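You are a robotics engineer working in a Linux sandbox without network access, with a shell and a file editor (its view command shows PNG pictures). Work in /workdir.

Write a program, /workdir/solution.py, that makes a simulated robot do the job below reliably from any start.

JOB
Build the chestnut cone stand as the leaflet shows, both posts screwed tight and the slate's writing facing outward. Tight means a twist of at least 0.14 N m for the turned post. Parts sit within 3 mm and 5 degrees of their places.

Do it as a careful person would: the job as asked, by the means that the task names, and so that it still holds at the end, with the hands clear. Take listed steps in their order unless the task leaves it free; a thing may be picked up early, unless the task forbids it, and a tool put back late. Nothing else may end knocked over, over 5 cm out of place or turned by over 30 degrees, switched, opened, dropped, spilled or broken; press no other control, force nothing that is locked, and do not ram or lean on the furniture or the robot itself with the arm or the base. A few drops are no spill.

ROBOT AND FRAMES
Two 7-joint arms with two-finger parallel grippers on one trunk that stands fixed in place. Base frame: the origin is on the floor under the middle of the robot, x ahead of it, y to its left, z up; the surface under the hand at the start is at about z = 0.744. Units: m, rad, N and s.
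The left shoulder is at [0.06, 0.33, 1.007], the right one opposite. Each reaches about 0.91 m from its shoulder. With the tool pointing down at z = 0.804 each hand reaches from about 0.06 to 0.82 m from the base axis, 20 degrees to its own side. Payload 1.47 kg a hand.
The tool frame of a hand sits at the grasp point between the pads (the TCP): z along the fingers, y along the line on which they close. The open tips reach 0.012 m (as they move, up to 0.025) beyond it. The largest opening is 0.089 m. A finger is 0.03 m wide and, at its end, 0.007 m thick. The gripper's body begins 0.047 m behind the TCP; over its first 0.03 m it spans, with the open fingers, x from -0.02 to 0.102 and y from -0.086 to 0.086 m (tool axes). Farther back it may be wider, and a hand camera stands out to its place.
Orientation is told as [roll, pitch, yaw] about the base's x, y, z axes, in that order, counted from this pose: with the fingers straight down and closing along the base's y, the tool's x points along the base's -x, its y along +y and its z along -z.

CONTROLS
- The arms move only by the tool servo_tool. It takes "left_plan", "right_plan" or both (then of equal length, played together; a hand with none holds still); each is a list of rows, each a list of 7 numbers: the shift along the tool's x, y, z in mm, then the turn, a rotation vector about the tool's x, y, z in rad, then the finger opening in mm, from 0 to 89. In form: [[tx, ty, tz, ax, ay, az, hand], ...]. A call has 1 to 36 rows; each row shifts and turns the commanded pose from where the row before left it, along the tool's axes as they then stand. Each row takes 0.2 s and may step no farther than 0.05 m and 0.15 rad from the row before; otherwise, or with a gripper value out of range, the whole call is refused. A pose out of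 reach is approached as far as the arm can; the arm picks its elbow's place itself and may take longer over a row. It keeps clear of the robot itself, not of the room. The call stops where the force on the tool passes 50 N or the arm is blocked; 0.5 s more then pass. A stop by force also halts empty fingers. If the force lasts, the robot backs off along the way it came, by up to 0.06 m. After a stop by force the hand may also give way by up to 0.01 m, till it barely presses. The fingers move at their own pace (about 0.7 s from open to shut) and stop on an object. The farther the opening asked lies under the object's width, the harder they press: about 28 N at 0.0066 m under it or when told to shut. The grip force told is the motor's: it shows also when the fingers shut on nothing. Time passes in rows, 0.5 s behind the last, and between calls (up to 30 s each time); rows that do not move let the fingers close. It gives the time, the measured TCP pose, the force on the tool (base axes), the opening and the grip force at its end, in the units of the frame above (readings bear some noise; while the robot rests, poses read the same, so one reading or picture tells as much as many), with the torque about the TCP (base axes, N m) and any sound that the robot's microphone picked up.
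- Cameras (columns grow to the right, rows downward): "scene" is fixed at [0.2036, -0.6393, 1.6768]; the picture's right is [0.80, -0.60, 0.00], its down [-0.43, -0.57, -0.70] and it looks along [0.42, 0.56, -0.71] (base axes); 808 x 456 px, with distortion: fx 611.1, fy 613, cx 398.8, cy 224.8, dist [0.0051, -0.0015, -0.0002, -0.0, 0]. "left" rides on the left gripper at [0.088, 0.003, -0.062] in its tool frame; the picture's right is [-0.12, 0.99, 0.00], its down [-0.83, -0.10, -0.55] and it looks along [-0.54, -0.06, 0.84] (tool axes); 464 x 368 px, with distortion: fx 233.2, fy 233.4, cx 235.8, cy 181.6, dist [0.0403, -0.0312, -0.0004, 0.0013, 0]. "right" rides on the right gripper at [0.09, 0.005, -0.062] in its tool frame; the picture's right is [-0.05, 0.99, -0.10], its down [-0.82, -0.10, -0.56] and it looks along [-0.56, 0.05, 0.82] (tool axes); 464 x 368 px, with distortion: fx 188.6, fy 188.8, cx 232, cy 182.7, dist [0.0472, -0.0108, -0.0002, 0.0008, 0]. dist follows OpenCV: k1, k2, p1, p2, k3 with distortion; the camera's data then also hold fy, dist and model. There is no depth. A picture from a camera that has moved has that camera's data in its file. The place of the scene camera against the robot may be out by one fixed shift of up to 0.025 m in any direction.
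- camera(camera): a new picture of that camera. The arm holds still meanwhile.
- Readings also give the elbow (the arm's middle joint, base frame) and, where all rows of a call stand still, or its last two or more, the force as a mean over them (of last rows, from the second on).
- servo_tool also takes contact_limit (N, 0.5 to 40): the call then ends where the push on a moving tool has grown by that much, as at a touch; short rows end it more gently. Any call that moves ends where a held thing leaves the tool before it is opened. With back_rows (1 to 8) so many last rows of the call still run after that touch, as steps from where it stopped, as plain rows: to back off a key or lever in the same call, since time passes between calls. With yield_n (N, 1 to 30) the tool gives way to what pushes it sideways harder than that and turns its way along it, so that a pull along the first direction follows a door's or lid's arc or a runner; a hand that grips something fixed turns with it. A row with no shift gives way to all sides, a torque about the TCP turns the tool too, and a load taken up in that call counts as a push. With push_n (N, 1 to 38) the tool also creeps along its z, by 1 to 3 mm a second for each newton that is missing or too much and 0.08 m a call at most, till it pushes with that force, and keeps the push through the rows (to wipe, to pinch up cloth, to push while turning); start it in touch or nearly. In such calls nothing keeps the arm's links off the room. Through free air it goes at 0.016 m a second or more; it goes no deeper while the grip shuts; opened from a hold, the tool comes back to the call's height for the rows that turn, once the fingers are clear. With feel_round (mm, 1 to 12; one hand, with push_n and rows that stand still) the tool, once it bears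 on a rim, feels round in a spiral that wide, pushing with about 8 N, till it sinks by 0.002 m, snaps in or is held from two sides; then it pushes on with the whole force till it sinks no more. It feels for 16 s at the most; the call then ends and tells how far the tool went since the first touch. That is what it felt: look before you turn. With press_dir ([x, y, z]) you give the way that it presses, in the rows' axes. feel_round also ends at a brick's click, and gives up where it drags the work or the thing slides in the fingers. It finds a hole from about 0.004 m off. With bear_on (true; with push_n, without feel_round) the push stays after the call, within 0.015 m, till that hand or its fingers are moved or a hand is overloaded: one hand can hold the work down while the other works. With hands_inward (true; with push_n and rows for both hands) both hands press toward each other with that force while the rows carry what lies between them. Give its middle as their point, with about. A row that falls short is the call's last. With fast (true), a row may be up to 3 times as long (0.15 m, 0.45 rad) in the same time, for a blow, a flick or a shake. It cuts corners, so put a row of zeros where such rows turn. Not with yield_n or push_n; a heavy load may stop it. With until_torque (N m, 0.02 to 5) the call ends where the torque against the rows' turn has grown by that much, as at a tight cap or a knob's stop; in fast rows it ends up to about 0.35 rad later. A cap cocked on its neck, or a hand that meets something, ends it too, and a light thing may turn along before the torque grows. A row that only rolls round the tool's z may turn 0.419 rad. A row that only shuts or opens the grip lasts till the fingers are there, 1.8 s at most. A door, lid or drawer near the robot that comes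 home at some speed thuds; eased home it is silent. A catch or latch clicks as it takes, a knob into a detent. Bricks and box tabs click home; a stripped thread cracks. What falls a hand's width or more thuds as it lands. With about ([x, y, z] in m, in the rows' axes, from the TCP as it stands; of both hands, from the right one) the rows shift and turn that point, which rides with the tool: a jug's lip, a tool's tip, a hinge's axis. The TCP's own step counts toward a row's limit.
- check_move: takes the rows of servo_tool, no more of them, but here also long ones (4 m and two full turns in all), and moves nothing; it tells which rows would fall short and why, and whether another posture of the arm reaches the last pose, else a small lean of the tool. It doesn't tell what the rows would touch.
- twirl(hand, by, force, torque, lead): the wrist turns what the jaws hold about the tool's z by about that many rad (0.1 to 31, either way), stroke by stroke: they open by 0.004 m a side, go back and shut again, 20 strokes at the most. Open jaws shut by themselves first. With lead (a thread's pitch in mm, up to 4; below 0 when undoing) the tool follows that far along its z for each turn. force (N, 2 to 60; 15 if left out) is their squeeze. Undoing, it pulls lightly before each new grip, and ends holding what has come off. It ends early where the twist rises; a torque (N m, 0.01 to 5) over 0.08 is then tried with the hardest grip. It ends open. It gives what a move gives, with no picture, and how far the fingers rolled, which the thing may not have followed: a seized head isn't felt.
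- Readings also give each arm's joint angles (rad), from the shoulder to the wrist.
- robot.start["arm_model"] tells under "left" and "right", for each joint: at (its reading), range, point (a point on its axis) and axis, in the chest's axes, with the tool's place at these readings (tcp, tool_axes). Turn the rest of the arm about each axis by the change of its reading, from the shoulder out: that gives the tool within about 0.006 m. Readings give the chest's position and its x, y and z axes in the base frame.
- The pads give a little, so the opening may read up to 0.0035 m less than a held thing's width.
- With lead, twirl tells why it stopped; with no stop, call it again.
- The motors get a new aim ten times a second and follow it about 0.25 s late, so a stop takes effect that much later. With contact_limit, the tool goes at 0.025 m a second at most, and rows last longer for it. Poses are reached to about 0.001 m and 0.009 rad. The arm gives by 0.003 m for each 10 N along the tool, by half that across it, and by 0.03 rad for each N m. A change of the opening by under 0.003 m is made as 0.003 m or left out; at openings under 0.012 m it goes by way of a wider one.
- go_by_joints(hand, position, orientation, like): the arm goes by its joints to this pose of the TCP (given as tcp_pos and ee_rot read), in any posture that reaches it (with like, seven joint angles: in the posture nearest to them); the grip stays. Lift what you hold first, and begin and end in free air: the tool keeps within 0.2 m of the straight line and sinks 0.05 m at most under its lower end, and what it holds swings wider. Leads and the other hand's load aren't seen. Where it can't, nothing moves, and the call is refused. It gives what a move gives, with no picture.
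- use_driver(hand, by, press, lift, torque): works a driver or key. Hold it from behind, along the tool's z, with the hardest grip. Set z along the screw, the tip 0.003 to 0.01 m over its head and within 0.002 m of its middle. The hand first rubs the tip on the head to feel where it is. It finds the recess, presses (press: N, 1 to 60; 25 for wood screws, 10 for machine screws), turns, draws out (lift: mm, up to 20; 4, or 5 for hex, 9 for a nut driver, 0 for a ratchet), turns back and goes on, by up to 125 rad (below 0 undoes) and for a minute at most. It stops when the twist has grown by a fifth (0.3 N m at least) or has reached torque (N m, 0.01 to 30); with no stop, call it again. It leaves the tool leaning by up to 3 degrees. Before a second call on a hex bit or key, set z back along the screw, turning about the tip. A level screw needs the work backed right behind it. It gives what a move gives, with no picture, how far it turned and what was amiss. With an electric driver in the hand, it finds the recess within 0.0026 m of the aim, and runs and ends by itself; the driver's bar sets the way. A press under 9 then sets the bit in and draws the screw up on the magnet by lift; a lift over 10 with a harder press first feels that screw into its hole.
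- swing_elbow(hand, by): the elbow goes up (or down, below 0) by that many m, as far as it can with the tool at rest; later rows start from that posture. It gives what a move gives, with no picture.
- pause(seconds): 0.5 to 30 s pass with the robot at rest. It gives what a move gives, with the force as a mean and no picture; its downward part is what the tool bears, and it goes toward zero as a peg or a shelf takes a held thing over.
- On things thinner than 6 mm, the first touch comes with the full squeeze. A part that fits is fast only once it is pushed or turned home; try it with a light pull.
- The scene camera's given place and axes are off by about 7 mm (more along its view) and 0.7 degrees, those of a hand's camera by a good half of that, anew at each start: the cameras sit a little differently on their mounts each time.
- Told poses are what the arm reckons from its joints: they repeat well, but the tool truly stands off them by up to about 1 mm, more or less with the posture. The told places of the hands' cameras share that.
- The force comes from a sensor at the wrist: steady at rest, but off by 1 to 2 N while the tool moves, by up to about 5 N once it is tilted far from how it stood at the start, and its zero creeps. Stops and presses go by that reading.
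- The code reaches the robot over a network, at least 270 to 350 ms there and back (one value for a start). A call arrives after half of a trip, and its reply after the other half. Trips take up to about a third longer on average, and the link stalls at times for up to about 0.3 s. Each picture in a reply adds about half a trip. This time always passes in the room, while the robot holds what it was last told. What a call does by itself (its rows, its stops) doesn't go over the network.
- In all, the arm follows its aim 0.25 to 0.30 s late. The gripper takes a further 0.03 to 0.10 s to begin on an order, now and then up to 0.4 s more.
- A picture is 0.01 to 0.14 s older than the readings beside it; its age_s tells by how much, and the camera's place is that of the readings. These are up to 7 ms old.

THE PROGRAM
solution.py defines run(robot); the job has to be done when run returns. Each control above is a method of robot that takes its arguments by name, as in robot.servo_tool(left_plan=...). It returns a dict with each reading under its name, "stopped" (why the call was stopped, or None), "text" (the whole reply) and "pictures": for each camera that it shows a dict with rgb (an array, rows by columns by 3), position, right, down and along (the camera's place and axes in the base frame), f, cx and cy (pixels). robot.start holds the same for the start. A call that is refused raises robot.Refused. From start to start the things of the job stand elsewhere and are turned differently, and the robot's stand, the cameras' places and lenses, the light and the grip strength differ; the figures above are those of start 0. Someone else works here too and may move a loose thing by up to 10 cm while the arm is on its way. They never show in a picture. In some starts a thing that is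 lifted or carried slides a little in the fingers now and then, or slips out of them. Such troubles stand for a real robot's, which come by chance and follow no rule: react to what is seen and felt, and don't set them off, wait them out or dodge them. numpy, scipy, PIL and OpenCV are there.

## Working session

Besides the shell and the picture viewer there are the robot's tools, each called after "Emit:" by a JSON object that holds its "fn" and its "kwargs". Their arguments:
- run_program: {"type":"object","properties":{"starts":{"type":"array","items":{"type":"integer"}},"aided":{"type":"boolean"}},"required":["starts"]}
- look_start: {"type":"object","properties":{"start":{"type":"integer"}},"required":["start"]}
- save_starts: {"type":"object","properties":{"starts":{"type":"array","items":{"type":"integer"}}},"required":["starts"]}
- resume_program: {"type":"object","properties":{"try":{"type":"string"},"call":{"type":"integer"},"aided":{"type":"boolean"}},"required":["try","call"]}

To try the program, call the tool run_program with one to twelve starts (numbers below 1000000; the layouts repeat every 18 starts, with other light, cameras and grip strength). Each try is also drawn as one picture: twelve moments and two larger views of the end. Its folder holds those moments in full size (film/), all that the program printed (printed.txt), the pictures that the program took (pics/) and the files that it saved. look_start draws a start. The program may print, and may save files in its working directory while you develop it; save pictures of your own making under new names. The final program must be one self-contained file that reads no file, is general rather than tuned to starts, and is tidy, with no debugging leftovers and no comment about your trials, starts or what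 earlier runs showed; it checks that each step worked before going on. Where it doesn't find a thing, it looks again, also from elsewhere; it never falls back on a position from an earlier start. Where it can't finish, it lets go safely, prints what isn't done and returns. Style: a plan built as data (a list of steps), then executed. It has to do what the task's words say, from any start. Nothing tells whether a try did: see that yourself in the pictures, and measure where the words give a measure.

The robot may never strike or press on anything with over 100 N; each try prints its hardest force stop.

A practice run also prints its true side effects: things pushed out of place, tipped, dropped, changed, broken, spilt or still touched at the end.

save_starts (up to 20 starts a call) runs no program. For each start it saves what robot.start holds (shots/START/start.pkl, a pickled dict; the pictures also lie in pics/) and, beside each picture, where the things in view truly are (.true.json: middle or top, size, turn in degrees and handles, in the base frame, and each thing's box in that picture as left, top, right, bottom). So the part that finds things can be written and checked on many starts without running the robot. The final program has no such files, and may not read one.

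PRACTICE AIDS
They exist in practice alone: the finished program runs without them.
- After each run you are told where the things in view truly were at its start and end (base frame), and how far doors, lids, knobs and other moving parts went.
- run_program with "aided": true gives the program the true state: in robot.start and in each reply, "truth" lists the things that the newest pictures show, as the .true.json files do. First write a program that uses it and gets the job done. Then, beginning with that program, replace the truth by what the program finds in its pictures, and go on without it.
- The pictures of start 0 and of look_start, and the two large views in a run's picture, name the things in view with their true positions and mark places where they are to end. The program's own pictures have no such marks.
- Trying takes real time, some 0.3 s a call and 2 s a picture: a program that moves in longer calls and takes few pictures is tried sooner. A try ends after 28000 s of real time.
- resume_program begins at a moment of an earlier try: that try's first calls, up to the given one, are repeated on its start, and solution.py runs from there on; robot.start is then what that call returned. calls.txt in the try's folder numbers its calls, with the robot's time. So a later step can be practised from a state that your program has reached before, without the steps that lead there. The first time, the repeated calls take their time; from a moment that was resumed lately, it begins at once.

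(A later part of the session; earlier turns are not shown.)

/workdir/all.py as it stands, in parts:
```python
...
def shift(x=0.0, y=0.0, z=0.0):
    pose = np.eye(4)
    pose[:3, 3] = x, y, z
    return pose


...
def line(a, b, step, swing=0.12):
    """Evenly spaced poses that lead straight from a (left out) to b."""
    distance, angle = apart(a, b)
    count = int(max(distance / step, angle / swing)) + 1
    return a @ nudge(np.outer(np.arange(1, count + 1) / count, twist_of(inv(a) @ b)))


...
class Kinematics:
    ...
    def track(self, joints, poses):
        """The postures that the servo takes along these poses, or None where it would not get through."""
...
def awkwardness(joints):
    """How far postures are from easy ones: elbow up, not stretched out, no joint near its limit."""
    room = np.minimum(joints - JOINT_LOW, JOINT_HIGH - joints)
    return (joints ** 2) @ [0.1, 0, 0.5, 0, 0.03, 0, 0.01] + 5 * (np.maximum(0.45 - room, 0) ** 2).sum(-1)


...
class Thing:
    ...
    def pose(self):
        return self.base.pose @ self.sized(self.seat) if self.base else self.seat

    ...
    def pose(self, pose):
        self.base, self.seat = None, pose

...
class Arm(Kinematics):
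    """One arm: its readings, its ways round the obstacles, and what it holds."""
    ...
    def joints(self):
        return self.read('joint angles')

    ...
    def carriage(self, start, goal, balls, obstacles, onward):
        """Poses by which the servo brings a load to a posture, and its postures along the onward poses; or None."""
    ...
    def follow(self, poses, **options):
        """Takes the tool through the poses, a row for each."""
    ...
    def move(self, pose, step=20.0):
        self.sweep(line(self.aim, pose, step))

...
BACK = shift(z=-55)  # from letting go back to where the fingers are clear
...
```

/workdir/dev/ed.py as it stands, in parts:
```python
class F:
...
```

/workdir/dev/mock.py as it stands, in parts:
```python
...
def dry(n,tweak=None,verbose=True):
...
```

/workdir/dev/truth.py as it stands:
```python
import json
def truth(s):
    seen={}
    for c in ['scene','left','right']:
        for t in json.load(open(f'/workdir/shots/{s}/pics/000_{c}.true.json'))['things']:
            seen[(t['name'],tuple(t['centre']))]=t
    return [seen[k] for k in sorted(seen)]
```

```bash
cd /workdir && cat dev/tracing.py dev/mock.py dev/lib.py dev/build.py dev/mk.sh dev/lg.sh dev/ed.py dev/t5.py; ls -la . runs | head -60
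```

```text
# ======================= development tracing =======================
import pickle, time, base64, zlib, traceback
np.set_printoptions(precision=2, suppress=True, linewidth=200)
_log = open('log.txt', 'w')
_S = dict(n=0, truth=[], views=[], scene=None, k=0, clock=0, raw=[])
def L(*a):
    print('%4d %6.1f' % (_S['n'], _S['clock']), *a, file=_log, flush=True)
_KIND = {'marble foot': (Foot, 16), 'holed rail': (Rail, 6), 'paper cone': (Cone, 80), 'turned post': (Post, 51.5), 'price slate': (Slate, 30), 'slate holder': (Holder, 8)}
def _err(thing):
    c = [(t, _KIND[t['name']][1]) for t in _S['truth'] if t['name'] in _KIND and _KIND[t['name']][0] is type(thing)]
    if not c: return ''
    t, h = min(c, key=lambda c: norm(thing.point(0, 0, c[1]) - 1000 * np.array(c[0]['centre'])))
    return 'err %s' % (thing.point(0, 0, h) - 1000 * np.array(t['centre']))
def _desc(t):
    return '%s@%s rpy%s%s' % (t.name, t.centre.round(1), Rotation.from_matrix(t.pose[:3, :3]).as_euler('ZYX', degrees=True)[::-1].round(1), '*' if t.base else '')
def _draw(view, things, k=2):
    im = cv2.resize(view.rgb[..., ::-1].clip(0, 255).astype(np.uint8), None, fx=k, fy=k, interpolation=cv2.INTER_CUBIC)
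    m = cv2.resize((view.screen < 5e3).astype(np.uint8), None, fx=k, fy=k, interpolation=cv2.INTER_NEAREST)
    cv2.drawContours(im, cv2.findContours(m, cv2.RETR_LIST, cv2.CHAIN_APPROX_NONE)[0], -1, (160, 0, 160), 1)
    for t in things:
        m = view.match(t, things, 3)
        if not m: continue
        for p, f, o in zip(view.pixels(t, m.points), m.found, m.offset):
            cv2.circle(im, np.round((p + .5) * k - .5).astype(int).tolist(), 1, (0, 255, 0) if f and abs(o) < 1.6 else (0, 0, 255), -1)
    return im[::-1, ::-1]
def _flush():
    for n, v in _S['views']:
        try: cv2.imwrite('v%03d.jpg' % n, _draw(v, _S['scene'].things), [1, 88])
        except Exception as e: L('draw failed', e)
    _S['views'] = []
_call = Link.call
def _tcall(self, control, **a):
    if control != 'camera': _flush()
    _S['n'] += 1
    try: r = _call(self, control, **a)
    except Setback as e:
        L('   REFUSED', control, str(e)[:200]); raise
    _S['clock'] = r.get('clock', _S['clock'])
    if r.get('truth') and control == 'camera': _S['truth'] = r['truth']
    h = a.get('hand') or a.get('camera') or ('left' if 'left_plan' in a else 'right')
    if control == 'camera':
        L('   camera', h); _S['raw'] = dict(pic=r['pictures'][h], truth=r.get('truth'), hand=h)
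    elif control != 'check_move':
        o = {k: v for k, v in a.items() if k not in ('left_plan', 'right_plan', 'hand', 'position', 'orientation', 'like')}
        L('   %s %s %s%s -> %s w%.1f g%.1f F%s T%s %s' % (control[:5], h[0], len(a.get(h + '_plan', [])) or '', o or '', (1000 * np.array(r[h + '_tcp_pos'])).round(1), 1000 * r[h + '_gripper_width'], r[h + '_finger_force'], np.round(r[h + '_wrist_force'], 1), np.round(r[h + '_torque'], 2), r['stopped'] or ''),
          *[l for l in r['text'].split('\n') if 'sound' in l.lower() or 'heard' in l or 'rolled' in l or 'felt' in l])
    return r
Link.call = _tcall
_look = Arm.look
def _tlook(self):
    v = _look(self); _S['views'].append((_S['n'], v)); v.n = _S['n']
    with open('s%03d.pkz' % v.n, 'wb') as f: f.write(zlib.compress(pickle.dumps(dict(_state(), **_S['raw'])), 1))
    return v
Arm.look = _tlook
_fit = fit
def fit(thing, views, others, *a, **k):
    before = thing.pose; c = thing.centre
    r = _fit(thing, views, others, *a, **k)
    L('  fit', _desc(thing), [v.n for v in views], 'share %.2f/%d' % r, 'moved', (thing.centre - c).round(1), '%.1f°' % np.degrees(apart(before, thing.pose)[1]), _err(thing))
    return r
def _wrap(name, after=None):
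    owner, f = (Scene, getattr(Scene, name[6:], None)) if name.startswith('Scene.') else (None, globals().get(name))
    if f is None: return
    def g(*a, **k):
        L(' >', name); t = time.process_time()
        try: r = f(*a, **k)
        except Setback as e:
            L(' ! SETBACK in', name, e); raise
        L(' <', name, 'cpu %.1f' % (time.process_time() - t), after(r, *a) if after else '')
        return r
    if owner: setattr(owner, name[6:], g)
    else: globals()[name] = g
def _all(r, sc, *a):
    return 'scale %.3f table %.1f\n' % (sc.foot.scale, sc.room.table) + '\n'.join('          ' + _desc(t) + ' ' + _err(t) for t in sc.things)
for _n in ('Scene.relearn',): _wrap(_n, _all)
_wrap('check_hold', lambda r, sc, arm, *a: 'hold %s %s' % (twist_of(arm.hold).round(2), _err(arm.held)) if arm.held else '')
_wrap('writing_on', lambda r, *a: r)
for _n in ('take', 'bring', 'put_down', 'let_go', 'screw_down', 'check_seated', 'fetch_nearer', 'slide_rail', 'free_hands', 'hand_over', 'right_slate', 'lower'): _wrap(_n)
_touch = Arm.touch
def _ttouch(self, pose, *a, **k):
    r = _touch(self, pose, *a, **k); L('  short of', (self.pose - pose)[:3, 3].round(1)); return r
Arm.touch = _ttouch
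_seated = is_seated
def is_seated(scene, thing, *a):
    r = _seated(scene, thing, *a); L(' SEATED', thing.name, r, _err(thing)); return r
def _state():
    sc = _S['scene']; idx = lambda t: None if t is None or t not in sc.things else sc.things.index(t)
    things = [(type(t).__name__, {**t.__dict__, 'base': idx(t.base)}) for t in sc.things]
    arms = [dict(camera=a.camera.__dict__, opening=a.opening, aim=a.aim, held=idx(a.held), hold=a.hold) for a in sc.arms]
    return dict(things=things, arms=arms, room=sc.room.__dict__, n=_S['n'], step=_S['k'], reading={k: v for k, v in sc.arms[0].link.reading.items() if k not in ('pictures', 'arm_model', 'text', 'truth')})
def _restore(sc, st):
    sc.things = [globals()[k](1) for k, _ in st['things']]
    for t, (_, d) in zip(sc.things, st['things']):
        t.__dict__.update(d); t.base = None if d['base'] is None else sc.things[d['base']]
        if t.base: t.seat = next((s for s in t.seats if np.allclose(s, t.seat, atol=6)), t.seat)
    sc.foot = sc.things[0]; sc.room.__dict__.update(st['room'])
    for a, d in zip(sc.arms, st['arms']):
        a.camera.__dict__.update(d['camera']); a.opening, a.aim, a.hold = d['opening'], d['aim'], d['hold']; a.held = None if d['held'] is None else sc.things[d['held']]
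_RESUME = None
_init = Scene.__init__
def _tinit(self, robot):
    _S['scene'] = self
    if _RESUME:
        pic = dict(right=[1, 0, 0], down=[0, 1, 0], along=[0, 0, 1], position=[0, 0, 0]); robot.start['pictures'] = dict(left=pic, right=pic)
        for k, v in _RESUME['reading'].items(): robot.start.setdefault(k, v)
    _init(self, robot)
    if _RESUME: _restore(self, _RESUME); _S['n'] = _RESUME['n']
Scene.__init__ = _tinit
_carry = carry_out
_STOP = 99
def carry_out(scene, step, look_first):
    k = _S['k'] = next(i for i, s in enumerate(PLAN) if s is step)
    if _STOP < k < len(PLAN) - 1: raise RuntimeError('stop')
    pickle.dump(_state(), open('state%03d.pkl' % _S['n'], 'wb'))
    L('STEP', k, step.name)
    r = _carry(scene, step, look_first or bool(_RESUME and _RESUME.pop('look', 0)))
    if k == 0: L(_all(0, scene))
    return r
_run = run
def run(robot):
    try: _run(robot)
    except Exception: L(traceback.format_exc()); print(traceback.format_exc()[-600:])
    _flush(); L('END cpu %.0f' % time.process_time())
"""kinematic dry run of the plan on true layouts (no vision)"""
import lib
from lib import *
from truth import truth
import traceback
class Mock:
    class Refused(Exception): pass
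    def __init__(s, n):
        s.start = pickle.load(open(f'/workdir/shots/{n}/start.pkl','rb')); s.r=dict(s.start); s.k={'left':Kinematics(1),'right':Kinematics(-1)}; s.n=0
    def setq(s,h,q):
        T=s.k[h].tool(np.array(q)); s.r[h+'_joint angles']=list(q); s.r[h+'_tcp_pos']=T[:3,3]/1000; s.r[h+'_ee_rot']=Rotation.from_matrix((T@DOWN)[:3,:3]).as_euler('xyz'); s.n+=1
    def go_by_joints(s,hand,position,orientation,like):
        s.r['clock']+=abs(np.array(like)-s.r[hand+'_joint angles']).max()+1; s.setq(hand,like); return dict(s.r)
    def servo_tool(s,left_plan=None,right_plan=None,**k):
        for h,rows in (('left',left_plan),('right',right_plan)):
            if not rows: continue
            rows=np.array(rows); assert len(rows)<=36 and norm(rows[:,:3],axis=1).max()<50 and norm(rows[:,3:6],axis=1).max()<.15
            q=np.array(s.r[h+'_joint angles']); T=s.k[h].tool(q); P=[]
            for r in rows: T=T@nudge(r[:6]); P.append(T)
            p=s.k[h].track(q,P)
            if p is not None: s.setq(h,p[-1])
            s.r[h+'_gripper_width']=max(rows[-1,6],s.w.get(h,0))/1000; s.r[h+'_finger_force']=20*(rows[-1,6]<s.w.get(h,0)); s.r['clock']+=.2*len(rows)+.9
            if rows[-1,6]>s.w.get(h,0): s.w[h]=0
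        return dict(s.r)
    def twirl(s,hand,**k): s.w[hand]=0; s.r[hand+'_gripper_width']=.034; s.r['clock']+=100; return dict(s.r,stopped='twist')
    def pause(s,**k): return dict(s.r)
def build(sc,n,rng=None):
    tr=truth(n); tf=[t for t in tr if 'foot' in t['name']][0]; k=tf['size'][0]/.34; z=tf['foot_top_z'][0]*1000
    sc.room.table=z; sc.things=[]
    for name in ('marble foot','holed rail','price slate','paper cone','turned post'):
      for t in tr:
        if t['name']!=name: continue
        K,h=KIND[name]; K=Holder if K is Slate else K; th=K(k); yaw=radians(t['yaw']-(90 if K is Cone else 0))
        th.pose=shift(0,0,z)@turn(Z,yaw)@th.sized(K.rests[0]); d=1000*np.array(t['centre'])-th.point(0,0,h); th.pose=shift(d[0],d[1],0)@th.pose; sc.things.append(th)
        if K is Holder: s=Slate(k); s.base,s.seat=th,th.groove; sc.things.append(s)
    sc.foot=sc.things[0]; r=sc.things[1]; xm=place(r.pose,grid([-165,165],[-29,29],[0])*k)[:,0].max()
    sc.room.back=np.where(abs(TABLE_Y-r.centre[1])<330,xm+45,1000.); sc.room.front[:]=320
def dry(n,tweak=None,verbose=True):
    m=Mock(n); m.w={}; sc=Scene(m); build(sc,n); out=[]
    if tweak: tweak(sc)
    lib.Arm.look=lambda s:None; lib.Scene.confirm=lambda *a:0; lib.check_hold=lambda *a,**k:None; lib.writing_on=lambda sl,v,side,o:0.3*(side<0)
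    lib.fit=lambda *a,**k:(1,50); lib.agreement=lambda *a,**k:(1,50)
    def gf(arm,th,w):
        m.w[arm.name]=w; arm.grip(w-5); z=arm.pose[:3,2]; g=inv(th.pose)@arm.pose
        out.append('%s:%s(t%d w%d g%d,%d)'%(arm.name[0].upper(),th.name[:2],np.degrees(np.arccos(min(1,-z[2]))),w,g[0,3],g[2,3]))
    lib.grasp_firmly=gf
    if not hasattr(lib,'_lg'): lib._lg=lib.let_go
    def lg(arm,*a,**k):
        th=arm.held; out.append('>t%d c%d z%d'%(np.degrees(np.arccos(min(1,-arm.pose[2,2]))),min(99,gap(arm.obstacles(),*arm.body(arm.joints,hand_balls(release_opening(th,arm.width))))),(arm.pose@arm.hold)[2,3]-sc.room.table)+(' d%d'%apart(th.pose,arm.pose@arm.hold)[0] if th.name=='rail' else '')); return lib._lg(arm,*a,**k)
    lib.let_go=lg
    if not hasattr(lib,'_face'): lib._face=Scene.face; lib._rs=lib.right_slate
    def face(s,th,*a,**k):
        r=lib._face(s,th,*a,**k)
        if 'lower' in k:
            if r: e=(r.pose@r.camera.gaze)[:3,3]-th.centre+k['lower']*UP; l=e@s.foot.pose[:3,:3]; out.append('{%d/%d/%d}'%(norm(e),np.degrees(np.arccos(e[2]/norm(e))),np.degrees(np.arctan2(l[1],l[0]))))
            else: out.append('{NOWATCH}')
        return r
    Scene.face=face
    def rs(sc,arm):
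        c=lambda T:gap(arm.obstacles(*sc.all(Slate)),place(T,hand_balls(13)[:,:3]),hand_balls(13)[:,3]).min(); sw=arm.sweep
        out.append('>lean%d c%d'%(np.degrees(np.arccos((arm.pose@arm.hold)[2,2])),c(arm.pose))); arm.sweep=lambda P:(out.append('c%d'%c(P)),sw(P)); lib._rs(sc,arm); del arm.sweep
    lib.right_slate=rs
    clear_hands(sc); t0=time.time(); f0=sc.foot.pose; ok=True
    for st in PLAN[1:]:
        t=time.time()
        try: st.done(sc) or st.action(sc)
        except Setback as e: out.append('FAIL %s: %s %s'%(st.name,e,[f.name for f in traceback.extract_tb(e.__traceback__)][1:])); ok=False; break
        if time.time()-t>4: out.append('[%.0fs]'%(time.time()-t))
    if verbose or not ok: print(n,'cpu %.0f clock %.0f pull %d'%(time.time()-t0,m.r['clock'],apart(f0,sc.foot.pose)[0]),' '.join(out),flush=True)
    return sc
if __name__=='__main__':
    for n in map(int,sys.argv[1:]): dry(n)
import glob,sys,pickle,time,re
sys.path.insert(0,'/workdir/dev')
exec(compile(''.join(open(f).read() for f in sorted(glob.glob('/workdir/src/*.py'))),'/workdir/all.py','exec'))
open('/workdir/all.py','w').write(''.join(open(f).read() for f in sorted(glob.glob('/workdir/src/*.py'))))
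np.set_printoptions(precision=2,suppress=True,linewidth=200)
KIND={'marble foot':(Foot,16),'holed rail':(Rail,6),'paper cone':(Cone,80),'turned post':(Post,51.5),'price slate':(Slate,30),'slate holder':(Holder,8)}
def truth_err(thing,truth):
    c=[(t,KIND[t['name']][1]) for t in truth if t['name'] in KIND and KIND[t['name']][0] is type(thing)]
    if not c: return None
    t,h=min(c,key=lambda c:norm(thing.point(0,0,c[1])-1000*np.array(c[0]['centre'])))
    e=thing.point(0,0,h)-1000*np.array(t['centre'])
    ax=thing.pose[:3,2] if type(thing) in (Cone,Post) else thing.pose[:3,0]
    a=np.degrees(np.arctan2(ax[1],ax[0]))-t['yaw']+(90 if type(thing) is Cone else 0)
    per=180 if type(thing) in (Rail,Holder,Slate) else 360
    return np.r_[e,(a+per/2)%per-per/2]
def draw(view,things,k=3):
    im=cv2.resize(view.rgb[...,::-1].clip(0,255).astype(np.uint8),None,fx=k,fy=k,interpolation=cv2.INTER_CUBIC)
    m=cv2.resize((view.screen<5e3).astype(np.uint8),None,fx=k,fy=k,interpolation=cv2.INTER_NEAREST)
    cv2.drawContours(im,cv2.findContours(m,cv2.RETR_LIST,cv2.CHAIN_APPROX_NONE)[0],-1,(255,0,255),1)
    for t in things:
        m=view.match(t,things,3)
        if not m: continue
        for p,f,o in zip(view.pixels(t,m.points),m.found,m.offset):
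            cv2.circle(im,np.round((p+.5)*k-.5).astype(int).tolist(),1+(k>2),(0,255,0) if f and abs(o)<1.6 else (0,0,255),-1)
    return im
def load_views(s):
    log=pickle.load(open(f'/workdir/runs/013_start{s}/log.pkl','rb')); cams={}; out=[]; truth={}
    for e in log:
        h=e['hand']; r=e['reading']
        for t in r['truth']: truth[(t['name'],tuple(t['centre']))]=t
        T=frame(Rotation.from_euler('xyz',r[h+'_ee_rot']).as_matrix(),1000*np.array(r[h+'_tcp_pos']))@DOWN
        if e['tag']=='start': cams[h]=Camera(e['pic'],T); continue
        b=hand_balls(89); v=View(e['pic'],cams[h],place(T,b[:,:3]),b[:,3]); v.tag=e['tag']; v.hand=h; out.append(v)
    return out,list(truth.values()),cams
import zlib
class _R:
    class Refused(Exception): pass
def snap(run,n):
    """the scene and the view as they were at camera call n"""
    st=pickle.loads(zlib.decompress(open(f'/workdir/runs/{run}/s{n:03d}.pkz','rb').read()))
    r=_R(); pic=dict(right=[1,0,0],down=[0,1,0],along=[0,0,1],position=[0,0,0]); r.start=dict(st['reading'],pictures=dict(left=pic,right=pic))
    sc=Scene(r); restore(sc,st); sc.truth=st['truth']; return sc,view_in(sc,run,n)
def restore(sc,st):
    sc.things=[globals()[k](1) for k,_ in st['things']]
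    for t,(_,d) in zip(sc.things,st['things']):
        t.__dict__.update(d); t.base=None if d['base'] is None else sc.things[d['base']]
        if t.base: t.seat=next((s for s in t.seats if np.allclose(s,t.seat,atol=6)),t.seat)
    if sc.things: sc.foot=sc.things[0]
    sc.room.__dict__.update(st['room'])
    for a,d in zip(sc.arms,st['arms']):
        a.camera.__dict__.update(d['camera']); a.opening,a.aim,a.hold=d['opening'],d['aim'],d['hold']; a.held=None if d['held'] is None else sc.things[d['held']]
def view_in(sc,run,n):
    st=pickle.loads(zlib.decompress(open(f'/workdir/runs/{run}/s{n:03d}.pkz','rb').read()))
    link=sc.arms[0].link; keep=link.reading; link.reading=st['reading']; a=[a for a in sc.arms if a.name==st['hand']][0]
    link.robot.camera=lambda camera:dict(pictures={camera:st['pic']}); v=a.look(); link.reading=keep; v.n=n; v.truth=st['truth']; v.arm=a; return v
def show(views,things,out='/tmp/m.jpg',cols=3,k=2,sc=0.62):
    ims=[cv2.resize(draw(v,t,k)[::-1,::-1],None,fx=sc,fy=sc,interpolation=cv2.INTER_AREA) for v,t in zip(views,things if isinstance(things[0],list) else [things]*len(views))]
    while len(ims)%cols: ims.append(0*ims[0])
    cv2.imwrite(out,np.vstack([np.hstack(ims[i:i+cols]) for i in range(0,len(ims),cols)]))
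"""build.py [final | dev [stop=K] [resume=runs/X/stateK.pkl] [extra=file]]"""
import sys,glob,pickle,base64,zlib
src=''.join(open(f).read() for f in sorted(glob.glob('/workdir/src/*.py')))
if sys.argv[1]!='final':
    src+=open('/workdir/dev/tracing.py').read()
    o=dict(a.split('=') for a in sys.argv[2:])
    if 'stop' in o: src+='_STOP = %s\n'%o['stop']
    if 'resume' in o:
        b=open(o['resume'],'rb').read(); print('resume at call',pickle.loads(b)['n'])
        src+='_RESUME = pickle.loads(zlib.decompress(base64.b64decode(%r)))\n'%base64.b64encode(zlib.compress(b))
    if 'extra' in o: src+=open(o['extra']).read()
compile(src,'solution.py','exec'); open('/workdir/solution.py','w').write(src); print(src.count('\n'),'lines')
cd /workdir/dev; export OMP_NUM_THREADS=1; n=$#; h=$(( (n+1)/2 )); timeout 560 python3 mock.py ${@:1:$h} > /tmp/m1.txt 2>&1 & [ $n -gt 1 ] && timeout 560 python3 mock.py ${@:$((h+1))} > /tmp/m2.txt 2>&1; wait; cat /tmp/m1.txt; [ $n -gt 1 ] && cat /tmp/m2.txt
#!/bin/bash
# lg.sh run from to : compact log between call numbers
awk -v a=$2 -v b=$3 '/^ *[0-9]+ +[0-9.]+ /{n=$1} n>=a && n<=b' /workdir/runs/$1/log.txt | grep -v "go_by.*\] *$\|  < \(take\|bring\|let_go\|put_down\|free_hands\|screw_down\|check_seated\)\| camera \|> check_hold\|> put_down" | sed -e 's/ \+/ /g' -e "s/{'contact_limit': \([0-9.]*\)}/c\1/" -e 's/\[ /[/g' -e 's/the force on the tool changed by as much as was asked/TOUCH/' -e 's/ T\[[^]]*\]//' -e 's/servo //' | cut -c1-200
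class F:
    def __init__(s,n):
        import glob; s.p=glob.glob(f'/workdir/src/{n}_*.py')[0] if len(n)==1 else n; s.t=open(s.p).read()
    def __enter__(s): return s
    def __exit__(s,e,*a):
        if not e: open(s.p,'w').write(s.t)
    def r(s,a,b):
        assert s.t.count(a)==1,(s.p,s.t.count(a),a); s.t=s.t.replace(a,b)
    def between(s,a,b,new):
        i=s.t.index(a); j=s.t.index(b,i+1) if b else len(s.t); s.t=s.t[:i]+new+s.t[j:]
from mock import *
from top import topview
import mock
ims=[]
for n in map(int,sys.argv[1:]):
    sc=dry(n); ims.append(topview(sc,.45)); print([(a.joints,a.shunned) for a in sc.arms])
cv2.imwrite('/tmp/m.jpg',np.hstack(ims))
.:
total 208
drwxr-xr-x  8 agent agent  4096 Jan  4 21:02 .
drwxr-xr-x 22 root  root   4096 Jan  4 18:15 ..
-rw-r--r--  1 agent agent    37 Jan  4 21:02 .gitignore
-rw-r--r--  1 agent agent 86494 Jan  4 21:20 all.py
drwxr-xr-x  2 agent agent  4096 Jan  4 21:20 dev
drwxr-xr-x  2 agent agent  4096 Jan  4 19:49 pics
drwxr-xr-x 32 agent agent  4096 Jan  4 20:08 runs
drwxr-xr-x 40 agent agent  4096 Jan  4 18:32 shots
-rw-r--r--  1 agent agent 83839 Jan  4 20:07 solution.py
drwxr-xr-x  2 agent agent  4096 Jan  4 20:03 src
drwxr-xr-x  3 agent agent  4096 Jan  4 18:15 start0

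runs:
total 128
drwxr-xr-x 32 agent agent 4096 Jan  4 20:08 .
drwxr-xr-x  8 agent agent 4096 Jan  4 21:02 ..
drwxr-xr-x  4 agent agent 4096 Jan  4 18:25 002_start0
drwxr-xr-x  4 agent agent 4096 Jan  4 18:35 004_start2
drwxr-xr-x  4 agent agent 4096 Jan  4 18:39 005_start16
drwxr-xr-x  4 agent agent 4096 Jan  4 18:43 006_start16
drwxr-xr-x  3 agent agent 4096 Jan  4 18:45 007_start16
drwxr-xr-x  3 agent agent 4096 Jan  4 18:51 008_start16
drwxr-xr-x  4 agent agent 4096 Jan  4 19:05 009_start16
drwxr-xr-x  4 agent agent 4096 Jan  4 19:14 010_start16
drwxr-xr-x  4 agent agent 4096 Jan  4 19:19 011_start16
drwxr-xr-x  4 agent agent 4096 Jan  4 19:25 012_start16
drwxr-xr-x  4 agent agent 4096 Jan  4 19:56 013_start0
drwxr-xr-x  4 agent agent 4096 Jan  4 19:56 013_start1
drwxr-xr-x  4 agent agent 4096 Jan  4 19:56 013_start12
drwxr-xr-x  4 agent agent 4096 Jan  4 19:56 013_start14
drwxr-xr-x  4 agent agent 4096 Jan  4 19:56 013_start17
drwxr-xr-x  4 agent agent 4096 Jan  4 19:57 013_start2
drwxr-xr-x  4 agent agent 4096 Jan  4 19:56 013_start3
drwxr-xr-x  4 agent agent 4096 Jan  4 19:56 013_start4
drwxr-xr-x  4 agent agent 4096 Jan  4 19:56 013_start5
drwxr-xr-x  4 agent agent 4096 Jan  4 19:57 013_start6
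drwxr-xr-x  4 agent agent 4096 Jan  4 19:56 013_start7
drwxr-xr-x  4 agent agent 4096 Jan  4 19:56 013_start8
drwxr-xr-x  4 agent agent 4096 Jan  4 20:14 014_start0
drwxr-xr-x  4 agent agent 4096 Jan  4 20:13 014_start1
drwxr-xr-x  4 agent agent 4096 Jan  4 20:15 014_start10
drwxr-xr-x  4 agent agent 4096 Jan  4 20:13 014_start13
drwxr-xr-x  4 agent agent 4096 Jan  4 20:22 014_start16
drwxr-xr-x  4 agent agent 4096 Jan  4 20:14 014_start3
drwxr-xr-x  4 agent agent 4096 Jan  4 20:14 014_start6
drwxr-xr-x  4 agent agent 4096 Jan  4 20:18 014_start9
```

```bash
cd /workdir && mkdir -p bak && cp -r src bak/v2 && rm -f .gitignore && (time bash dev/mk.sh 10 2 4 11 13 14)
```

```text
10 cpu 8 clock 548 pull 60 R:po(t30 w25 g-17,66) >t59 c34 z-4 L:po(t0 w25 g0,77) {229/60/-49} R:po(t30 w25 g-17,66) >t59 c63 z-4 R:po(t0 w25 g0,77) {229/60/100} R:ra(t31 w44 g43,29) >t31 c66 z0 d65 R:ra(t15 w44 g43,28) {230/60/99} >t14 c61 z113 d48 L:co(t9 w62 g-4,151) {230/60/-79} >t89 c11 z6 L:co(t9 w62 g-4,151) {299/45/-50} >t89 c11 z6 L:co(t9 w62 g-4,151) {299/45/-49} >t89 c11 z6 FAIL set in the third cone: the left hand did not get through: it fell short ['fit_cone', 'lg', 'let_go', 'move', 'sweep']
2 cpu 20 clock 616 pull 50 R:po(t30 w25 g-18,65) >t59 c33 z-4 L:po(t0 w25 g0,75) {229/60/-20} R:po(t0 w25 g-14,69) >t89 c9 z-4 L:po(t0 w25 g0,75) {229/60/-79} R:ra(t31 w44 g-42,29) >t31 c83 z0 d83 R:ra(t14 w44 g-42,28) {229/45/100} >t15 c60 z110 d48 L:co(t9 w60 g-4,146) {229/60/-79} >t89 c10 z6 L:co(t0 w60 g-4,147) {230/60/-79} >t79 c9 z6 [7s] L:co(t0 w60 g-4,147) {229/60/-80} >t79 c9 z6 R:sl(t0 w7 g0,62) {300/17/10} >lean14 c10 c6 c10 [5s]
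4 cpu 23 clock 596 pull 65 R:po(t30 w22 g-19,60) >t60 c30 z-4 L:po(t0 w22 g0,66) {299/60/106} R:po(t0 w22 g-15,49) >t0 c67 z8 R:po(t30 w22 g-19,60) >t59 c72 z-4 R:po(t0 w22 g0,66) {229/60/-43} [9s] R:ra(t14 w41 g-38,28) {230/60/-102} >t15 c55 z99 d48 R:co(t0 w55 g-5,134) {230/60/-103} >t79 c6 z5 L:co(t9 w55 g-5,132) {229/60/76} >t89 c7 z5 [7s] L:co(t9 w55 g-5,132) {300/60/166} >t90 c7 z5 L:sl(t0 w6 g0,56) {299/17/167} >lean14 c6 c5 c9
11 cpu 13 clock 644 pull 10 R:po(t40 w24 g-18,69) >t49 c37 z-4 R:po(t0 w24 g0,74) {229/60/-176} L:po(t30 w24 g-18,64) >t59 c40 z-4 L:po(t0 w24 g0,74) {230/60/3} R:ra(t16 w43 g41,28) >t16 c23 z0 d20 R:ra(t14 w43 g41,28) {230/60/-86} >t14 c59 z109 d48 R:co(t0 w60 g-4,146) {230/60/-176} >t80 c9 z6 L:co(t9 w60 g-5,145) {230/60/32} >t89 c10 z6 L:co(t9 w60 g-4,146) {230/60/32} >t79 c9 z6 L:sl(t0 w7 g0,61) {230/60/-87} >lean15 c10 c6 c10
13 cpu 9 clock 589 pull 25 R:po(t20 w22 g-19,55) >t70 c4 z-4 L:po(t0 w22 g0,65) {230/60/-126} R:po(t20 w22 g-19,55) >t69 c4 z-4 L:po(t0 w22 g0,65) {230/60/-126} L:ra(t24 w41 g37,29) >t24 c16 z0 d32 L:ra(t15 w41 g37,28) {229/60/-96} >t14 c53 z97 d48 L:co(t0 w54 g-6,131) {229/60/-97} >t79 c6 z5 L:co(t0 w54 g-6,131) {299/45/-96} >t79 c6 z5 L:co(t0 w54 g-6,131) {299/60/-96} >t79 c6 z5 R:sl(t11 w6 g0,53) {299/31/22} >lean14 c5 c4 c9 FAIL stand the slate in the slot, its writing outward: the right hand did not get through: it fell short ['fit_slate', 'rs', 'right_slate', 'move', '<lambda>', 'sweep']
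14 cpu 14 clock 607 pull 65 R:po(t40 w25 g-17,70) >t50 c23 z-4 L:po(t0 w25 g0,76) {299/60/-70} R:po(t30 w25 g-18,65) >t60 c57 z-4 R:po(t0 w25 g0,76) {230/60/110} R:ra(t31 w44 g42,29) >t31 c12 z0 d80 R:ra(t14 w44 g42,28) {229/60/79} >t15 c60 z111 d48 L:co(t0 w61 g-4,149) {229/60/-100} >t79 c10 z6 L:co(t0 w61 g-4,149) {229/60/-100} >t79 c10 z6 L:co(t0 w61 g-4,149) {230/60/-99} >t79 c10 z6 R:sl(t14 w7 g0,63) {300/60/-130} >lean15 c11 c6 c9 [7s]
real	0m51.861s
user	1m27.793s
sys	0m0.498s
```

View /workdir/start0/pics/000_scene.png

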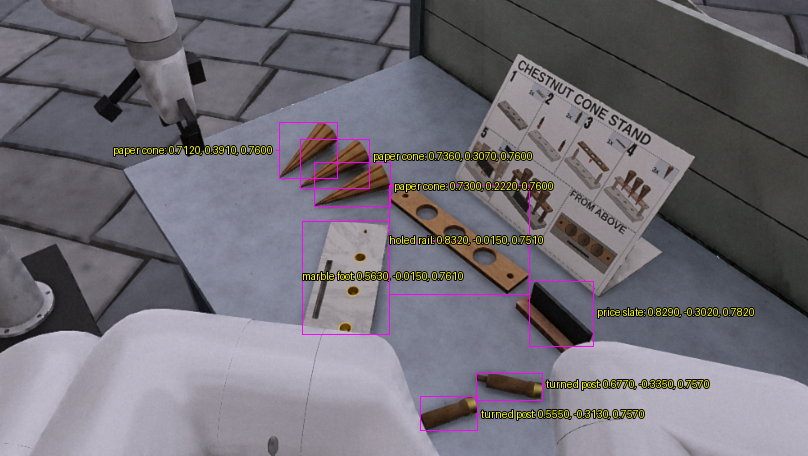

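```bash
cd /workdir/dev && cat > t8.py <<'E'
from mock import *
import mock
_sw=Arm.sweep
def sw(s,P):
    q0=s.joints
    try: _sw(s,P)
    except Setback:
        print('FELL',q0,awkwardness(q0),s.pose[:3,3],P[-1][:3,3], [s.track(q0,P[:i+1]) is None for i in range(len(P))]); raise
Arm.sweep=sw
_b=lib.bring
def b(arm,t):
    r=_b(arm,t); print(arm.held.name,arm.name,arm.joints,'awk %.2f'%awkwardness(arm.joints),'z',arm.pose[:3,2],'x',arm.pose[:3,0], 'end',arm.claim[0]); return r
lib.bring=b
for n in map(int,sys.argv[1:]): dry(n)
E
OMP_NUM_THREADS=1 python3 t8.py 10 13
```

```text
post right [-0.08  0.79  0.78  1.8   0.72  0.85 -2.08] awk 0.37 z [-0.43  0.75 -0.5 ] x [-0.25  0.43  0.87] end [-0.12  0.84  0.74  1.78  0.69  0.89 -2.14]
post left [ 0.39 -0.05  0.38  2.35  0.02  0.84  0.06] awk 0.09 z [-0. -0. -1.] x [ 0.77 -0.64  0.  ] end [ 0.39 -0.08  0.38  2.32  0.04  0.89  0.05]
post right [-0.95  1.21  1.21  1.75 -0.04  0.82 -1.64] awk 0.85 z [-0.    0.87 -0.5 ] x [0.   0.5  0.87] end [-0.99  1.26  1.17  1.71 -0.06  0.87 -1.7 ]
post right [ 0.33  0.89  0.27  0.98 -0.22  1.3  -0.31] awk 0.05 z [ 0. -0. -1.] x [ 0.64  0.77 -0.  ] end [ 0.34  0.89  0.27  0.94 -0.21  1.34 -0.31]
rail right [ 0.05  0.38  0.53  1.78  0.01  0.85 -0.87] awk 0.15 z [ 0.04  0.25 -0.97] x [0.17 0.95 0.26] end [ 0.02  0.34  0.54  1.81  0.04  0.87 -0.9 ]
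cone left [-0.46  1.15  1.15  1.27  0.59  1.36 -1.81] awk 0.73 z [-0.42 -0.91  0.  ] x [0. 0. 1.] end [-0.41  1.4   1.01  1.1   0.48  1.46 -1.97]
cone left [ 1.27  0.87 -0.36  1.18 -1.06  1.99  2.04] awk 0.30 z [0.42 0.91 0.  ] x [ 0. -0.  1.] end [ 1.25  1.26 -0.31  0.87 -0.94  2.03  2.16]
cone left [ 1.45  0.95 -0.62  1.13 -0.76  2.2   2.02] awk 0.46 z [ 0.17  0.98 -0.  ] x [0. 0. 1.] end [ 1.32  1.43 -0.56  0.62 -0.6   2.3   2.1 ]
FELL [ 1.38  1.19 -0.53  1.09 -0.59  2.1   2.25] 0.39529352053700156 [430.69  18.88 893.8 ] [421.3  -35.35 893.81] [False, False, False, False, False, True]
10 cpu 7 clock 548 pull 60 R:po(t30 w25 g-17,66) >t59 c34 z-4 L:po(t0 w25 g0,77) {229/60/-49} R:po(t30 w25 g-17,66) >t59 c63 z-4 R:po(t0 w25 g0,77) {229/60/100} R:ra(t31 w44 g43,29) >t31 c66 z0 d65 R:ra(t15 w44 g43,28) {230/60/99} >t14 c61 z113 d48 L:co(t9 w62 g-4,151) {230/60/-79} >t89 c11 z6 L:co(t9 w62 g-4,151) {299/45/-50} >t89 c11 z6 L:co(t9 w62 g-4,151) {299/45/-49} >t89 c11 z6 FAIL set in the third cone: the left hand did not get through: it fell short ['fit_cone', 'lg', 'let_go', 'move', 'sw', 'sweep']
post right [-0.2   0.89  0.78  1.76  0.77  1.01 -2.21] awk 0.38 z [-0.47  0.81 -0.34] x [-0.17  0.3   0.94] end [-0.24  0.96  0.72  1.69  0.7   1.09 -2.25]
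post left [ 0.35  0.39  0.31  1.82 -0.14  0.95 -0.21] awk 0.06 z [-0. -0. -1.] x [ 0.6 -0.8  0. ] end [ 0.35  0.37  0.31  1.8  -0.13  0.99 -0.22]
post right [-0.21  1.41  1.22  1.54  0.1   0.28 -1.59] awk 1.21 z [ 0.    0.94 -0.34] x [0.   0.34 0.94] end [-0.32  1.46  1.21  1.63  0.08  0.29 -1.66]
post left [ 0.16  0.89  0.14  0.99 -0.12  1.27 -0.12] awk 0.01 z [ 0.  0. -1.] x [ 0.92 -0.39 -0.  ] end [ 0.16  0.89  0.14  0.95 -0.11  1.31 -0.12]
rail left [-0.01  0.43  0.37  1.71 -0.    0.81 -0.61] awk 0.07 z [ 0.16 -0.21 -0.97] x [ 0.58 -0.77  0.26] end [-0.04  0.39  0.38  1.75  0.02  0.81 -0.63]
cone left [-0.6   0.99  0.9   1.27  0.7   1.34 -1.88] awk 0.49 z [-0.14 -0.98 -0.17] x [-0.02 -0.17  0.98] end [-0.59  1.2   0.81  1.18  0.61  1.39 -2.02]
cone left [ 1.05  0.86 -0.39  1.18 -0.99  1.73  2.03] awk 0.26 z [ 0.38  0.91 -0.17] x [0.07 0.16 0.98] end [ 1.05  1.13 -0.33  1.01 -0.9   1.75  2.15]
cone left [ 1.27  0.88 -0.56  1.2  -0.83  1.78  2.02] awk 0.38 z [ 0.38  0.91 -0.17] x [0.07 0.16 0.98] end [ 1.24  1.17 -0.49  1.   -0.72  1.81  2.14]
slate right [ 0.42  1.12  0.08  0.65  0.19  1.43 -0.22] awk 0.46 z [-0.16  0.21 -0.97] x [ 0.8  0.6 -0. ] end [ 0.42  1.14  0.08  0.56  0.19  1.49 -0.21]
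FELL [ 0.39  1.16  0.13  0.66  0.26  1.41 -0.25] 0.44941129139887853 [655.88  40.64 834.47] [668.47  24.2  885.53] [False, False, False, False, False, False, True, True, True, True, True, True]
13 cpu 9 clock 589 pull 25 R:po(t20 w22 g-19,55) >t70 c4 z-4 L:po(t0 w22 g0,65) {230/60/-126} R:po(t20 w22 g-19,55) >t69 c4 z-4 L:po(t0 w22 g0,65) {230/60/-126} L:ra(t24 w41 g37,29) >t24 c16 z0 d32 L:ra(t15 w41 g37,28) {229/60/-96} >t14 c53 z97 d48 L:co(t0 w54 g-6,131) {229/60/-97} >t79 c6 z5 L:co(t0 w54 g-6,131) {299/45/-96} >t79 c6 z5 L:co(t0 w54 g-6,131) {299/60/-96} >t79 c6 z5 R:sl(t11 w6 g0,53) {299/31/22} >lean14 c5 c4 c9 FAIL stand the slate in the slot, its writing outward: the right hand did not get through: it fell short ['fit_slate', 'rs', 'right_slate', 'move', '<lambda>', 'sw', 'sweep']
```

```bash
cd /workdir/dev && cat > /tmp/e.py <<'E'
from ed import F
with F('d') as f:
    f.r('''    def touch(self, pose''','''    def withdraw(self, step=10.0):
        """Draws the hand back along its fingers, as far as the arm reaches."""
        self.follow(line(self.aim, self.aim @ BACK, step))
        self.aim = self.pose

    def touch(self, pose''')
    f.r('''JOINT_WEIGHT = np''','''BACK = shift(z=-55)  # from letting go back to where the fingers are clear
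JOINT_WEIGHT = np''')
with F('f') as f:
    f.r('''BACK = shift(z=-55)  # from letting go back to where the fingers are clear
''','')
    f.r('''    arm.move(arm.aim @ BACK, step=10)
''','''    arm.withdraw()
''')
    f.r('''return carriage and (cost, target, *carriage)''','''return carriage and (cost + max(awkwardness(carriage[1]).max() - awkwardness(joints), 0), target, *carriage)''')
with F('g') as f:
    f.r('''    arm.move(top @ BACK, step=5)
''','''    arm.withdraw(step=5)
''')
    f.r('''            arm.follow(line(arm.aim, arm.aim @ BACK, 10))
''','''            arm.withdraw()
''')
with F('a') as f:
    f.r('''    return (joints ** 2) @ [0.1, 0, 0.5, 0, 0.03, 0, 0.01] + 5 * (np.maximum(0.45 - room, 0) ** 2).sum(-1)''',
'''    across = np.maximum(joints[..., 0] - 0.8, 0)
    return (joints ** 2) @ [0.1, 0, 0.5, 0, 0.03, 0, 0.01] + 5 * (np.maximum(0.45 - room, 0) ** 2).sum(-1) + 2 * across''')
    f.r('elbow up, not stretched out, no joint near its limit','elbow up and on its own side, no joint near its limit')
E
PYTHONPATH=. python3 /tmp/e.py && cd .. && time bash dev/mk.sh 0 1 2 3 4 5 6 7 8 9 10 11 12 13 14 15 16 17
```

```text
0 cpu 32 clock 615 pull 0 R:po(t30 w25 g-18,65) >t60 c48 z-4 L:po(t0 w25 g0,75) {300/60/12} R:po(t40 w25 g-17,69) >t50 c38 z-3 L:po(t0 w25 g0,75) {229/60/42} R:ra(t31 w44 g-42,29) >t31 c62 z0 d65 R:ra(t15 w44 g-42,28) {229/60/-76} >t15 c60 z110 d48 L:co(t9 w61 g-4,147) {229/60/73} >t89 c3 z6 [4s] L:co(t9 w61 g-4,147) {229/45/72} >t90 c4 z6 L:co(t9 w61 g-4,147) {230/60/103} >t90 c4 z6 [14s] R:sl(t11 w7 g0,60) {300/60/-107} >lean14 c11 c6
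1 cpu 13 clock 574 pull 0 L:po(t40 w22 g-19,64) >t50 c35 z-4 L:po(t0 w22 g0,64) {230/60/-32} L:po(t30 w22 g-19,59) >t59 c31 z-4 L:po(t0 w22 g0,64) {230/60/-33} L:ra(t0 w40 g-36,25) {299/60/-93} >t0 c51 z96 d48 L:co(t0 w54 g-6,130) {230/60/-92} >t79 c6 z5 L:co(t10 w54 g-5,131) {230/60/-33} >t69 c4 z5 R:co(t10 w54 g-5,131) {230/60/86} >t70 c4 z5 L:sl(t0 w6 g0,54) {230/60/-92} >lean14 c5 c4
2 cpu 32 clock 607 pull 50 R:po(t30 w25 g-18,65) >t59 c33 z-4 L:po(t0 w25 g0,75) {229/60/-20} R:po(t0 w25 g-14,69) >t89 c54 z-4 L:po(t0 w25 g0,75) {229/60/-80} R:ra(t31 w44 g-42,29) >t31 c83 z0 d83 R:ra(t14 w44 g-42,28) {229/45/100} >t15 c60 z110 d48 L:co(t9 w60 g-4,146) {229/60/-80} >t89 c10 z6 L:co(t0 w60 g-4,147) {230/60/-79} >t79 c9 z6 [14s] L:co(t0 w60 g-4,147) {229/60/-80} >t79 c9 z6 R:sl(t0 w7 g0,62) {300/17/9} >lean14 c10 c6 [5s]
3 cpu 12 clock 549 pull 0 R:po(t30 w22 g-19,59) >t60 c39 z-4 R:po(t0 w22 g0,65) {230/60/167} R:po(t30 w22 g-19,73) >t59 c52 z-4 R:po(t0 w22 g0,65) {230/60/-71} R:ra(t15 w41 g-37,28) {300/60/-102} >t14 c53 z97 d48 R:co(t0 w54 g-6,131) {230/60/-102} >t79 c6 z5 L:co(t0 w54 g-6,131) {230/60/77} >t80 c4 z5 L:co(t0 w54 g-6,131) {230/60/78} >t80 c6 z5 L:sl(t0 w6 g0,54) {299/31/-11} >lean14 c6 c4 [5s]
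4 cpu 30 clock 596 pull 65 R:po(t30 w22 g-19,60) >t60 c30 z-4 L:po(t0 w22 g0,66) {299/60/106} R:po(t0 w22 g-15,49) >t0 c65 z8 R:po(t30 w22 g-19,60) >t60 c59 z-4 R:po(t0 w22 g0,66) {299/60/-103} [13s] R:ra(t14 w41 g-38,28) {230/60/-102} >t15 c55 z99 d48 R:co(t0 w55 g-5,134) {230/60/-103} >t79 c6 z5 L:co(t0 w55 g-5,134) {229/60/76} >t79 c6 z5 [10s] L:co(t9 w55 g-5,132) {230/60/76} >t89 c7 z5 L:sl(t0 w6 g0,56) {300/17/166} >lean15 c6 c5
5 cpu 23 clock 655 pull 25 R:po(t30 w22 g-19,60) >t59 c31 z-4 L:po(t0 w22 g0,67) {230/60/2} R:po(t39 w22 g-18,33) >t39 c44 z8 L:po(t30 w22 g-19,60) >t59 c40 z-4 R:po(t0 w22 g0,67) {230/60/153} L:ra(t31 w41 g38,29) >t31 c60 z0 d47 L:ra(t15 w41 g38,28) {230/60/-87} >t15 c55 z99 d48 L:co(t0 w55 g-5,134) {230/60/-87} >t79 c6 z5 L:co(t0 w55 g-5,134) {230/60/-87} >t79 c6 z5 R:co(t14 w56 g-5,135) {230/45/122} >t69 c5 z5 [10s] L:sl(t0 w6 g0,56) {299/60/-86} >lean14 c7 c5 [5s]
6 cpu 24 clock 566 pull 0 R:po(t30 w23 g-19,62) >t59 c49 z-4 R:po(t0 w23 g0,70) {229/60/-22} R:po(t20 w23 g-18,58) >t69 c48 z-4 L:po(t0 w23 g0,70) {230/60/-111} R:ra(t0 w42 g-39,25) {229/60/97} >t0 c54 z104 d49 L:co(t0 w58 g-5,140) {229/60/98} >t80 c8 z5 L:co(t9 w58 g-5,139) {230/45/-112} >t89 c8 z5 L:co(t9 w58 g-5,139) {229/60/-82} >t90 c4 z5 [14s] R:sl(t5 w6 g34,58) {299/31/8} >lean14 c8 c5
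7 cpu 22 clock 620 pull 0 R:po(t30 w23 g-19,62) >t59 c32 z-4 L:po(t0 w23 g0,70) {230/60/17} L:po(t40 w23 g-18,67) >t50 c67 z-4 R:po(t0 w23 g0,70) {230/60/168} L:ra(t32 w42 g-39,29) >t31 c12 z0 d64 L:ra(t15 w42 g-39,28) {230/60/-102} >t15 c57 z104 d48 L:co(t0 w58 g-5,140) {230/60/17} >t80 c8 z5 [7s] L:co(t0 w58 g-5,140) {230/45/-11} >t79 c8 z5 L:co(t0 w58 g-5,140) {230/60/-102} >t79 c8 z5 R:sl(t18 w6 g0,55) {230/60/-101} >lean14 c8 c4 [7s]
8 cpu 26 clock 568 pull 0 R:po(t40 w23 g-18,67) >t50 c9 z-3 R:po(t0 w23 g0,70) {230/60/-160} L:po(t40 w23 g-18,67) >t49 c15 z-4 R:po(t0 w23 g0,70) {229/60/-130} L:ra(t8 w42 g39,27) {229/60/110} >t7 c55 z104 d49 L:co(t0 w58 g-5,140) {229/60/80} >t79 c8 z5 R:co(t10 w58 g-5,141) {299/45/-130} >t70 c6 z5 L:co(t9 w58 g-5,140) {229/60/80} >t79 c8 z5 [17s] L:sl(t0 w6 g0,58) {300/17/170} >lean14 c8 c4
9 cpu 13 clock 600 pull 0 R:po(t40 w24 g-18,68) >t49 c5 z-4 R:po(t0 w24 g0,72) {230/60/-108} R:po(t30 w24 g-18,63) >t60 c66 z-4 R:po(t0 w24 g0,72) {230/60/-47} R:ra(t23 w43 g40,29) >t23 c62 z0 d47 R:ra(t14 w43 g40,28) {230/60/-78} >t14 c58 z107 d48 L:co(t0 w59 g-5,143) {229/60/102} >t79 c8 z6 L:co(t0 w59 g-5,143) {230/60/102} >t79 c8 z6 R:co(t19 w59 g-7,144) {299/60/-78} >t79 c9 z6 L:sl(t0 w7 g0,60) {299/17/162} >lean14 c9 c5
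10 cpu 19 clock 618 pull 60 R:po(t30 w25 g-17,66) >t59 c34 z-4 L:po(t0 w25 g0,77) {229/60/-49} R:po(t30 w25 g-17,66) >t60 c34 z-4 R:po(t0 w25 g0,77) {229/60/99} R:ra(t31 w44 g43,29) >t31 c66 z0 d65 R:ra(t15 w44 g43,28) {230/60/99} >t14 c61 z113 d48 L:co(t9 w62 g-4,151) {230/60/-79} >t89 c11 z6 L:co(t9 w62 g-4,151) {230/45/-79} >t89 c11 z6 L:co(t19 w62 g-4,150) {230/60/-80} >t99 c5 z6 R:sl(t30 w7 g0,63) {229/60/-140} >lean15 c9 c6 [5s]
11 cpu 31 clock 645 pull 10 R:po(t40 w24 g-18,69) >t49 c37 z-4 R:po(t0 w24 g0,74) {229/60/-176} L:po(t30 w24 g-18,64) >t60 c40 z-4 L:po(t0 w24 g0,74) {230/60/3} [4s] R:ra(t16 w43 g41,28) >t16 c23 z0 d20 R:ra(t14 w43 g41,28) {230/60/-86} >t14 c59 z109 d48 R:co(t0 w60 g-4,146) {230/60/-176} >t80 c9 z6 L:co(t9 w60 g-5,145) {300/31/-27} >t89 c9 z6 [6s] L:co(t13 w60 g-4,145) {230/60/32} >t89 c3 z6 [13s] L:sl(t0 w7 g0,61) {230/60/-87} >lean15 c10 c6
12 cpu 12 clock 547 pull 0 R:po(t30 w25 g-18,65) >t60 c45 z-4 R:po(t0 w25 g0,75) {299/60/-58} R:po(t30 w25 g-18,64) >t59 c55 z-4 R:po(t0 w25 g0,75) {229/60/-58} R:ra(t15 w44 g-42,28) {229/60/-89} >t14 c60 z110 d48 L:co(t0 w60 g-4,147) {229/60/90} >t79 c9 z6 L:co(t0 w60 g-4,147) {230/60/91} >t79 c9 z6 L:co(t0 w60 g-4,147) {230/60/91} >t79 c9 z6 R:sl(t0 w7 g0,62) {229/60/-88} >lean14 c10 c6
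13 cpu 21 clock 598 pull 25 R:po(t20 w22 g-19,55) >t70 c4 z-4 L:po(t0 w22 g0,65) {230/60/-126} R:po(t20 w22 g-19,55) >t69 c41 z-4 L:po(t0 w22 g0,65) {229/60/-127} L:ra(t24 w41 g37,29) >t24 c16 z0 d32 L:ra(t15 w41 g37,28) {229/60/-96} >t14 c53 z97 d48 L:co(t0 w54 g-6,131) {229/60/-97} >t79 c6 z5 L:co(t0 w54 g-6,131) {300/45/-97} >t79 c6 z5 L:co(t0 w54 g-6,131) {299/60/-96} >t80 c6 z5 [9s] R:sl(t11 w6 g0,53) {299/31/22} >lean14 c5 c4
14 cpu 17 clock 611 pull 65 R:po(t40 w25 g-17,70) >t50 c23 z-4 L:po(t0 w25 g0,76) {299/60/-70} R:po(t30 w25 g-18,65) >t60 c57 z-4 R:po(t0 w25 g0,76) {230/60/110} R:ra(t31 w44 g42,29) >t31 c12 z0 d80 R:ra(t14 w44 g42,28) {229/60/79} >t15 c60 z111 d48 L:co(t0 w61 g-4,149) {229/60/-100} >t79 c10 z6 L:co(t0 w61 g-4,149) {229/60/-100} >t79 c10 z6 L:co(t0 w61 g-4,149) {229/60/-99} >t79 c10 z6 R:sl(t14 w7 g0,63) {300/60/-130} >lean15 c11 c6 [7s]
15 cpu 14 clock 588 pull 30 R:po(t30 w23 g-19,61) >t60 c32 z-4 L:po(t0 w23 g0,68) {230/60/-20} R:po(t30 w23 g-19,61) >t60 c25 z-4 R:po(t0 w23 g0,68) {230/60/99} R:ra(t31 w42 g38,29) >t31 c3 z0 d47 R:ra(t14 w42 g38,28) {229/60/98} >t14 c56 z102 d48 L:co(t0 w56 g-5,137) {230/60/-80} >t79 c7 z5 L:co(t0 w56 g-5,137) {229/60/-81} >t79 c7 z5 L:co(t0 w56 g-5,137) {229/60/-81} >t80 c7 z5 R:sl(t17 w6 g0,54) {230/60/-140} >lean14 c7 c6 FAIL stand the slate in the slot, its writing outward: there is no free way for the left arm ['fit_slate', 'check_seated', 'park', 'go']
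16 cpu 15 clock 593 pull 0 R:po(t40 w24 g-18,68) >t50 c36 z-3 L:po(t0 w24 g0,73) {230/60/176} [4s] R:po(t10 w24 g-16,56) >t79 c54 z-4 R:po(t0 w24 g0,73) {230/60/-63} R:ra(t31 w43 g41,29) >t31 c19 z0 d64 R:ra(t15 w43 g41,28) {229/60/-92} >t15 c59 z108 d48 L:co(t0 w60 g-5,145) {230/60/87} >t79 c9 z6 L:co(t9 w59 g-5,144) {229/60/86} >t90 c2 z6 R:co(t34 w60 g-12,147) {229/60/-93} >t80 c11 z6 L:sl(t0 w7 g0,60) {300/31/146} >lean14 c10 c5
17 cpu 80 clock 603 pull 15 R:po(t40 w23 g-18,66) >t49 c20 z-4 R:po(t0 w23 g0,68) {230/60/-172} R:po(t40 w23 g-18,66) >t49 c57 z-4 R:po(t0 w23 g0,68) {230/60/-142} R:ra(t24 w42 g38,29) >t23 c99 z0 d32 R:ra(t14 w42 g38,28) {229/60/-82} >t14 c55 z101 d48 L:co(t9 w56 g-5,135) {229/45/68} >t89 c1 z5 [20s] L:co(t0 w56 g-5,136) {230/45/67} >t80 c7 z5 [17s] L:co(t9 w56 g-5,136) {230/60/97} >t80 c7 z5 [22s] R:sl(t23 w6 g0,55) {299/60/-82} >lean15 c7 c5 FAIL stand the slate in the slot, its writing outward: there is no free way for the left arm ['fit_slate', 'check_seated', 'park', 'go']
real	3m42.232s
user	7m10.795s
sys	0m0.605s
```

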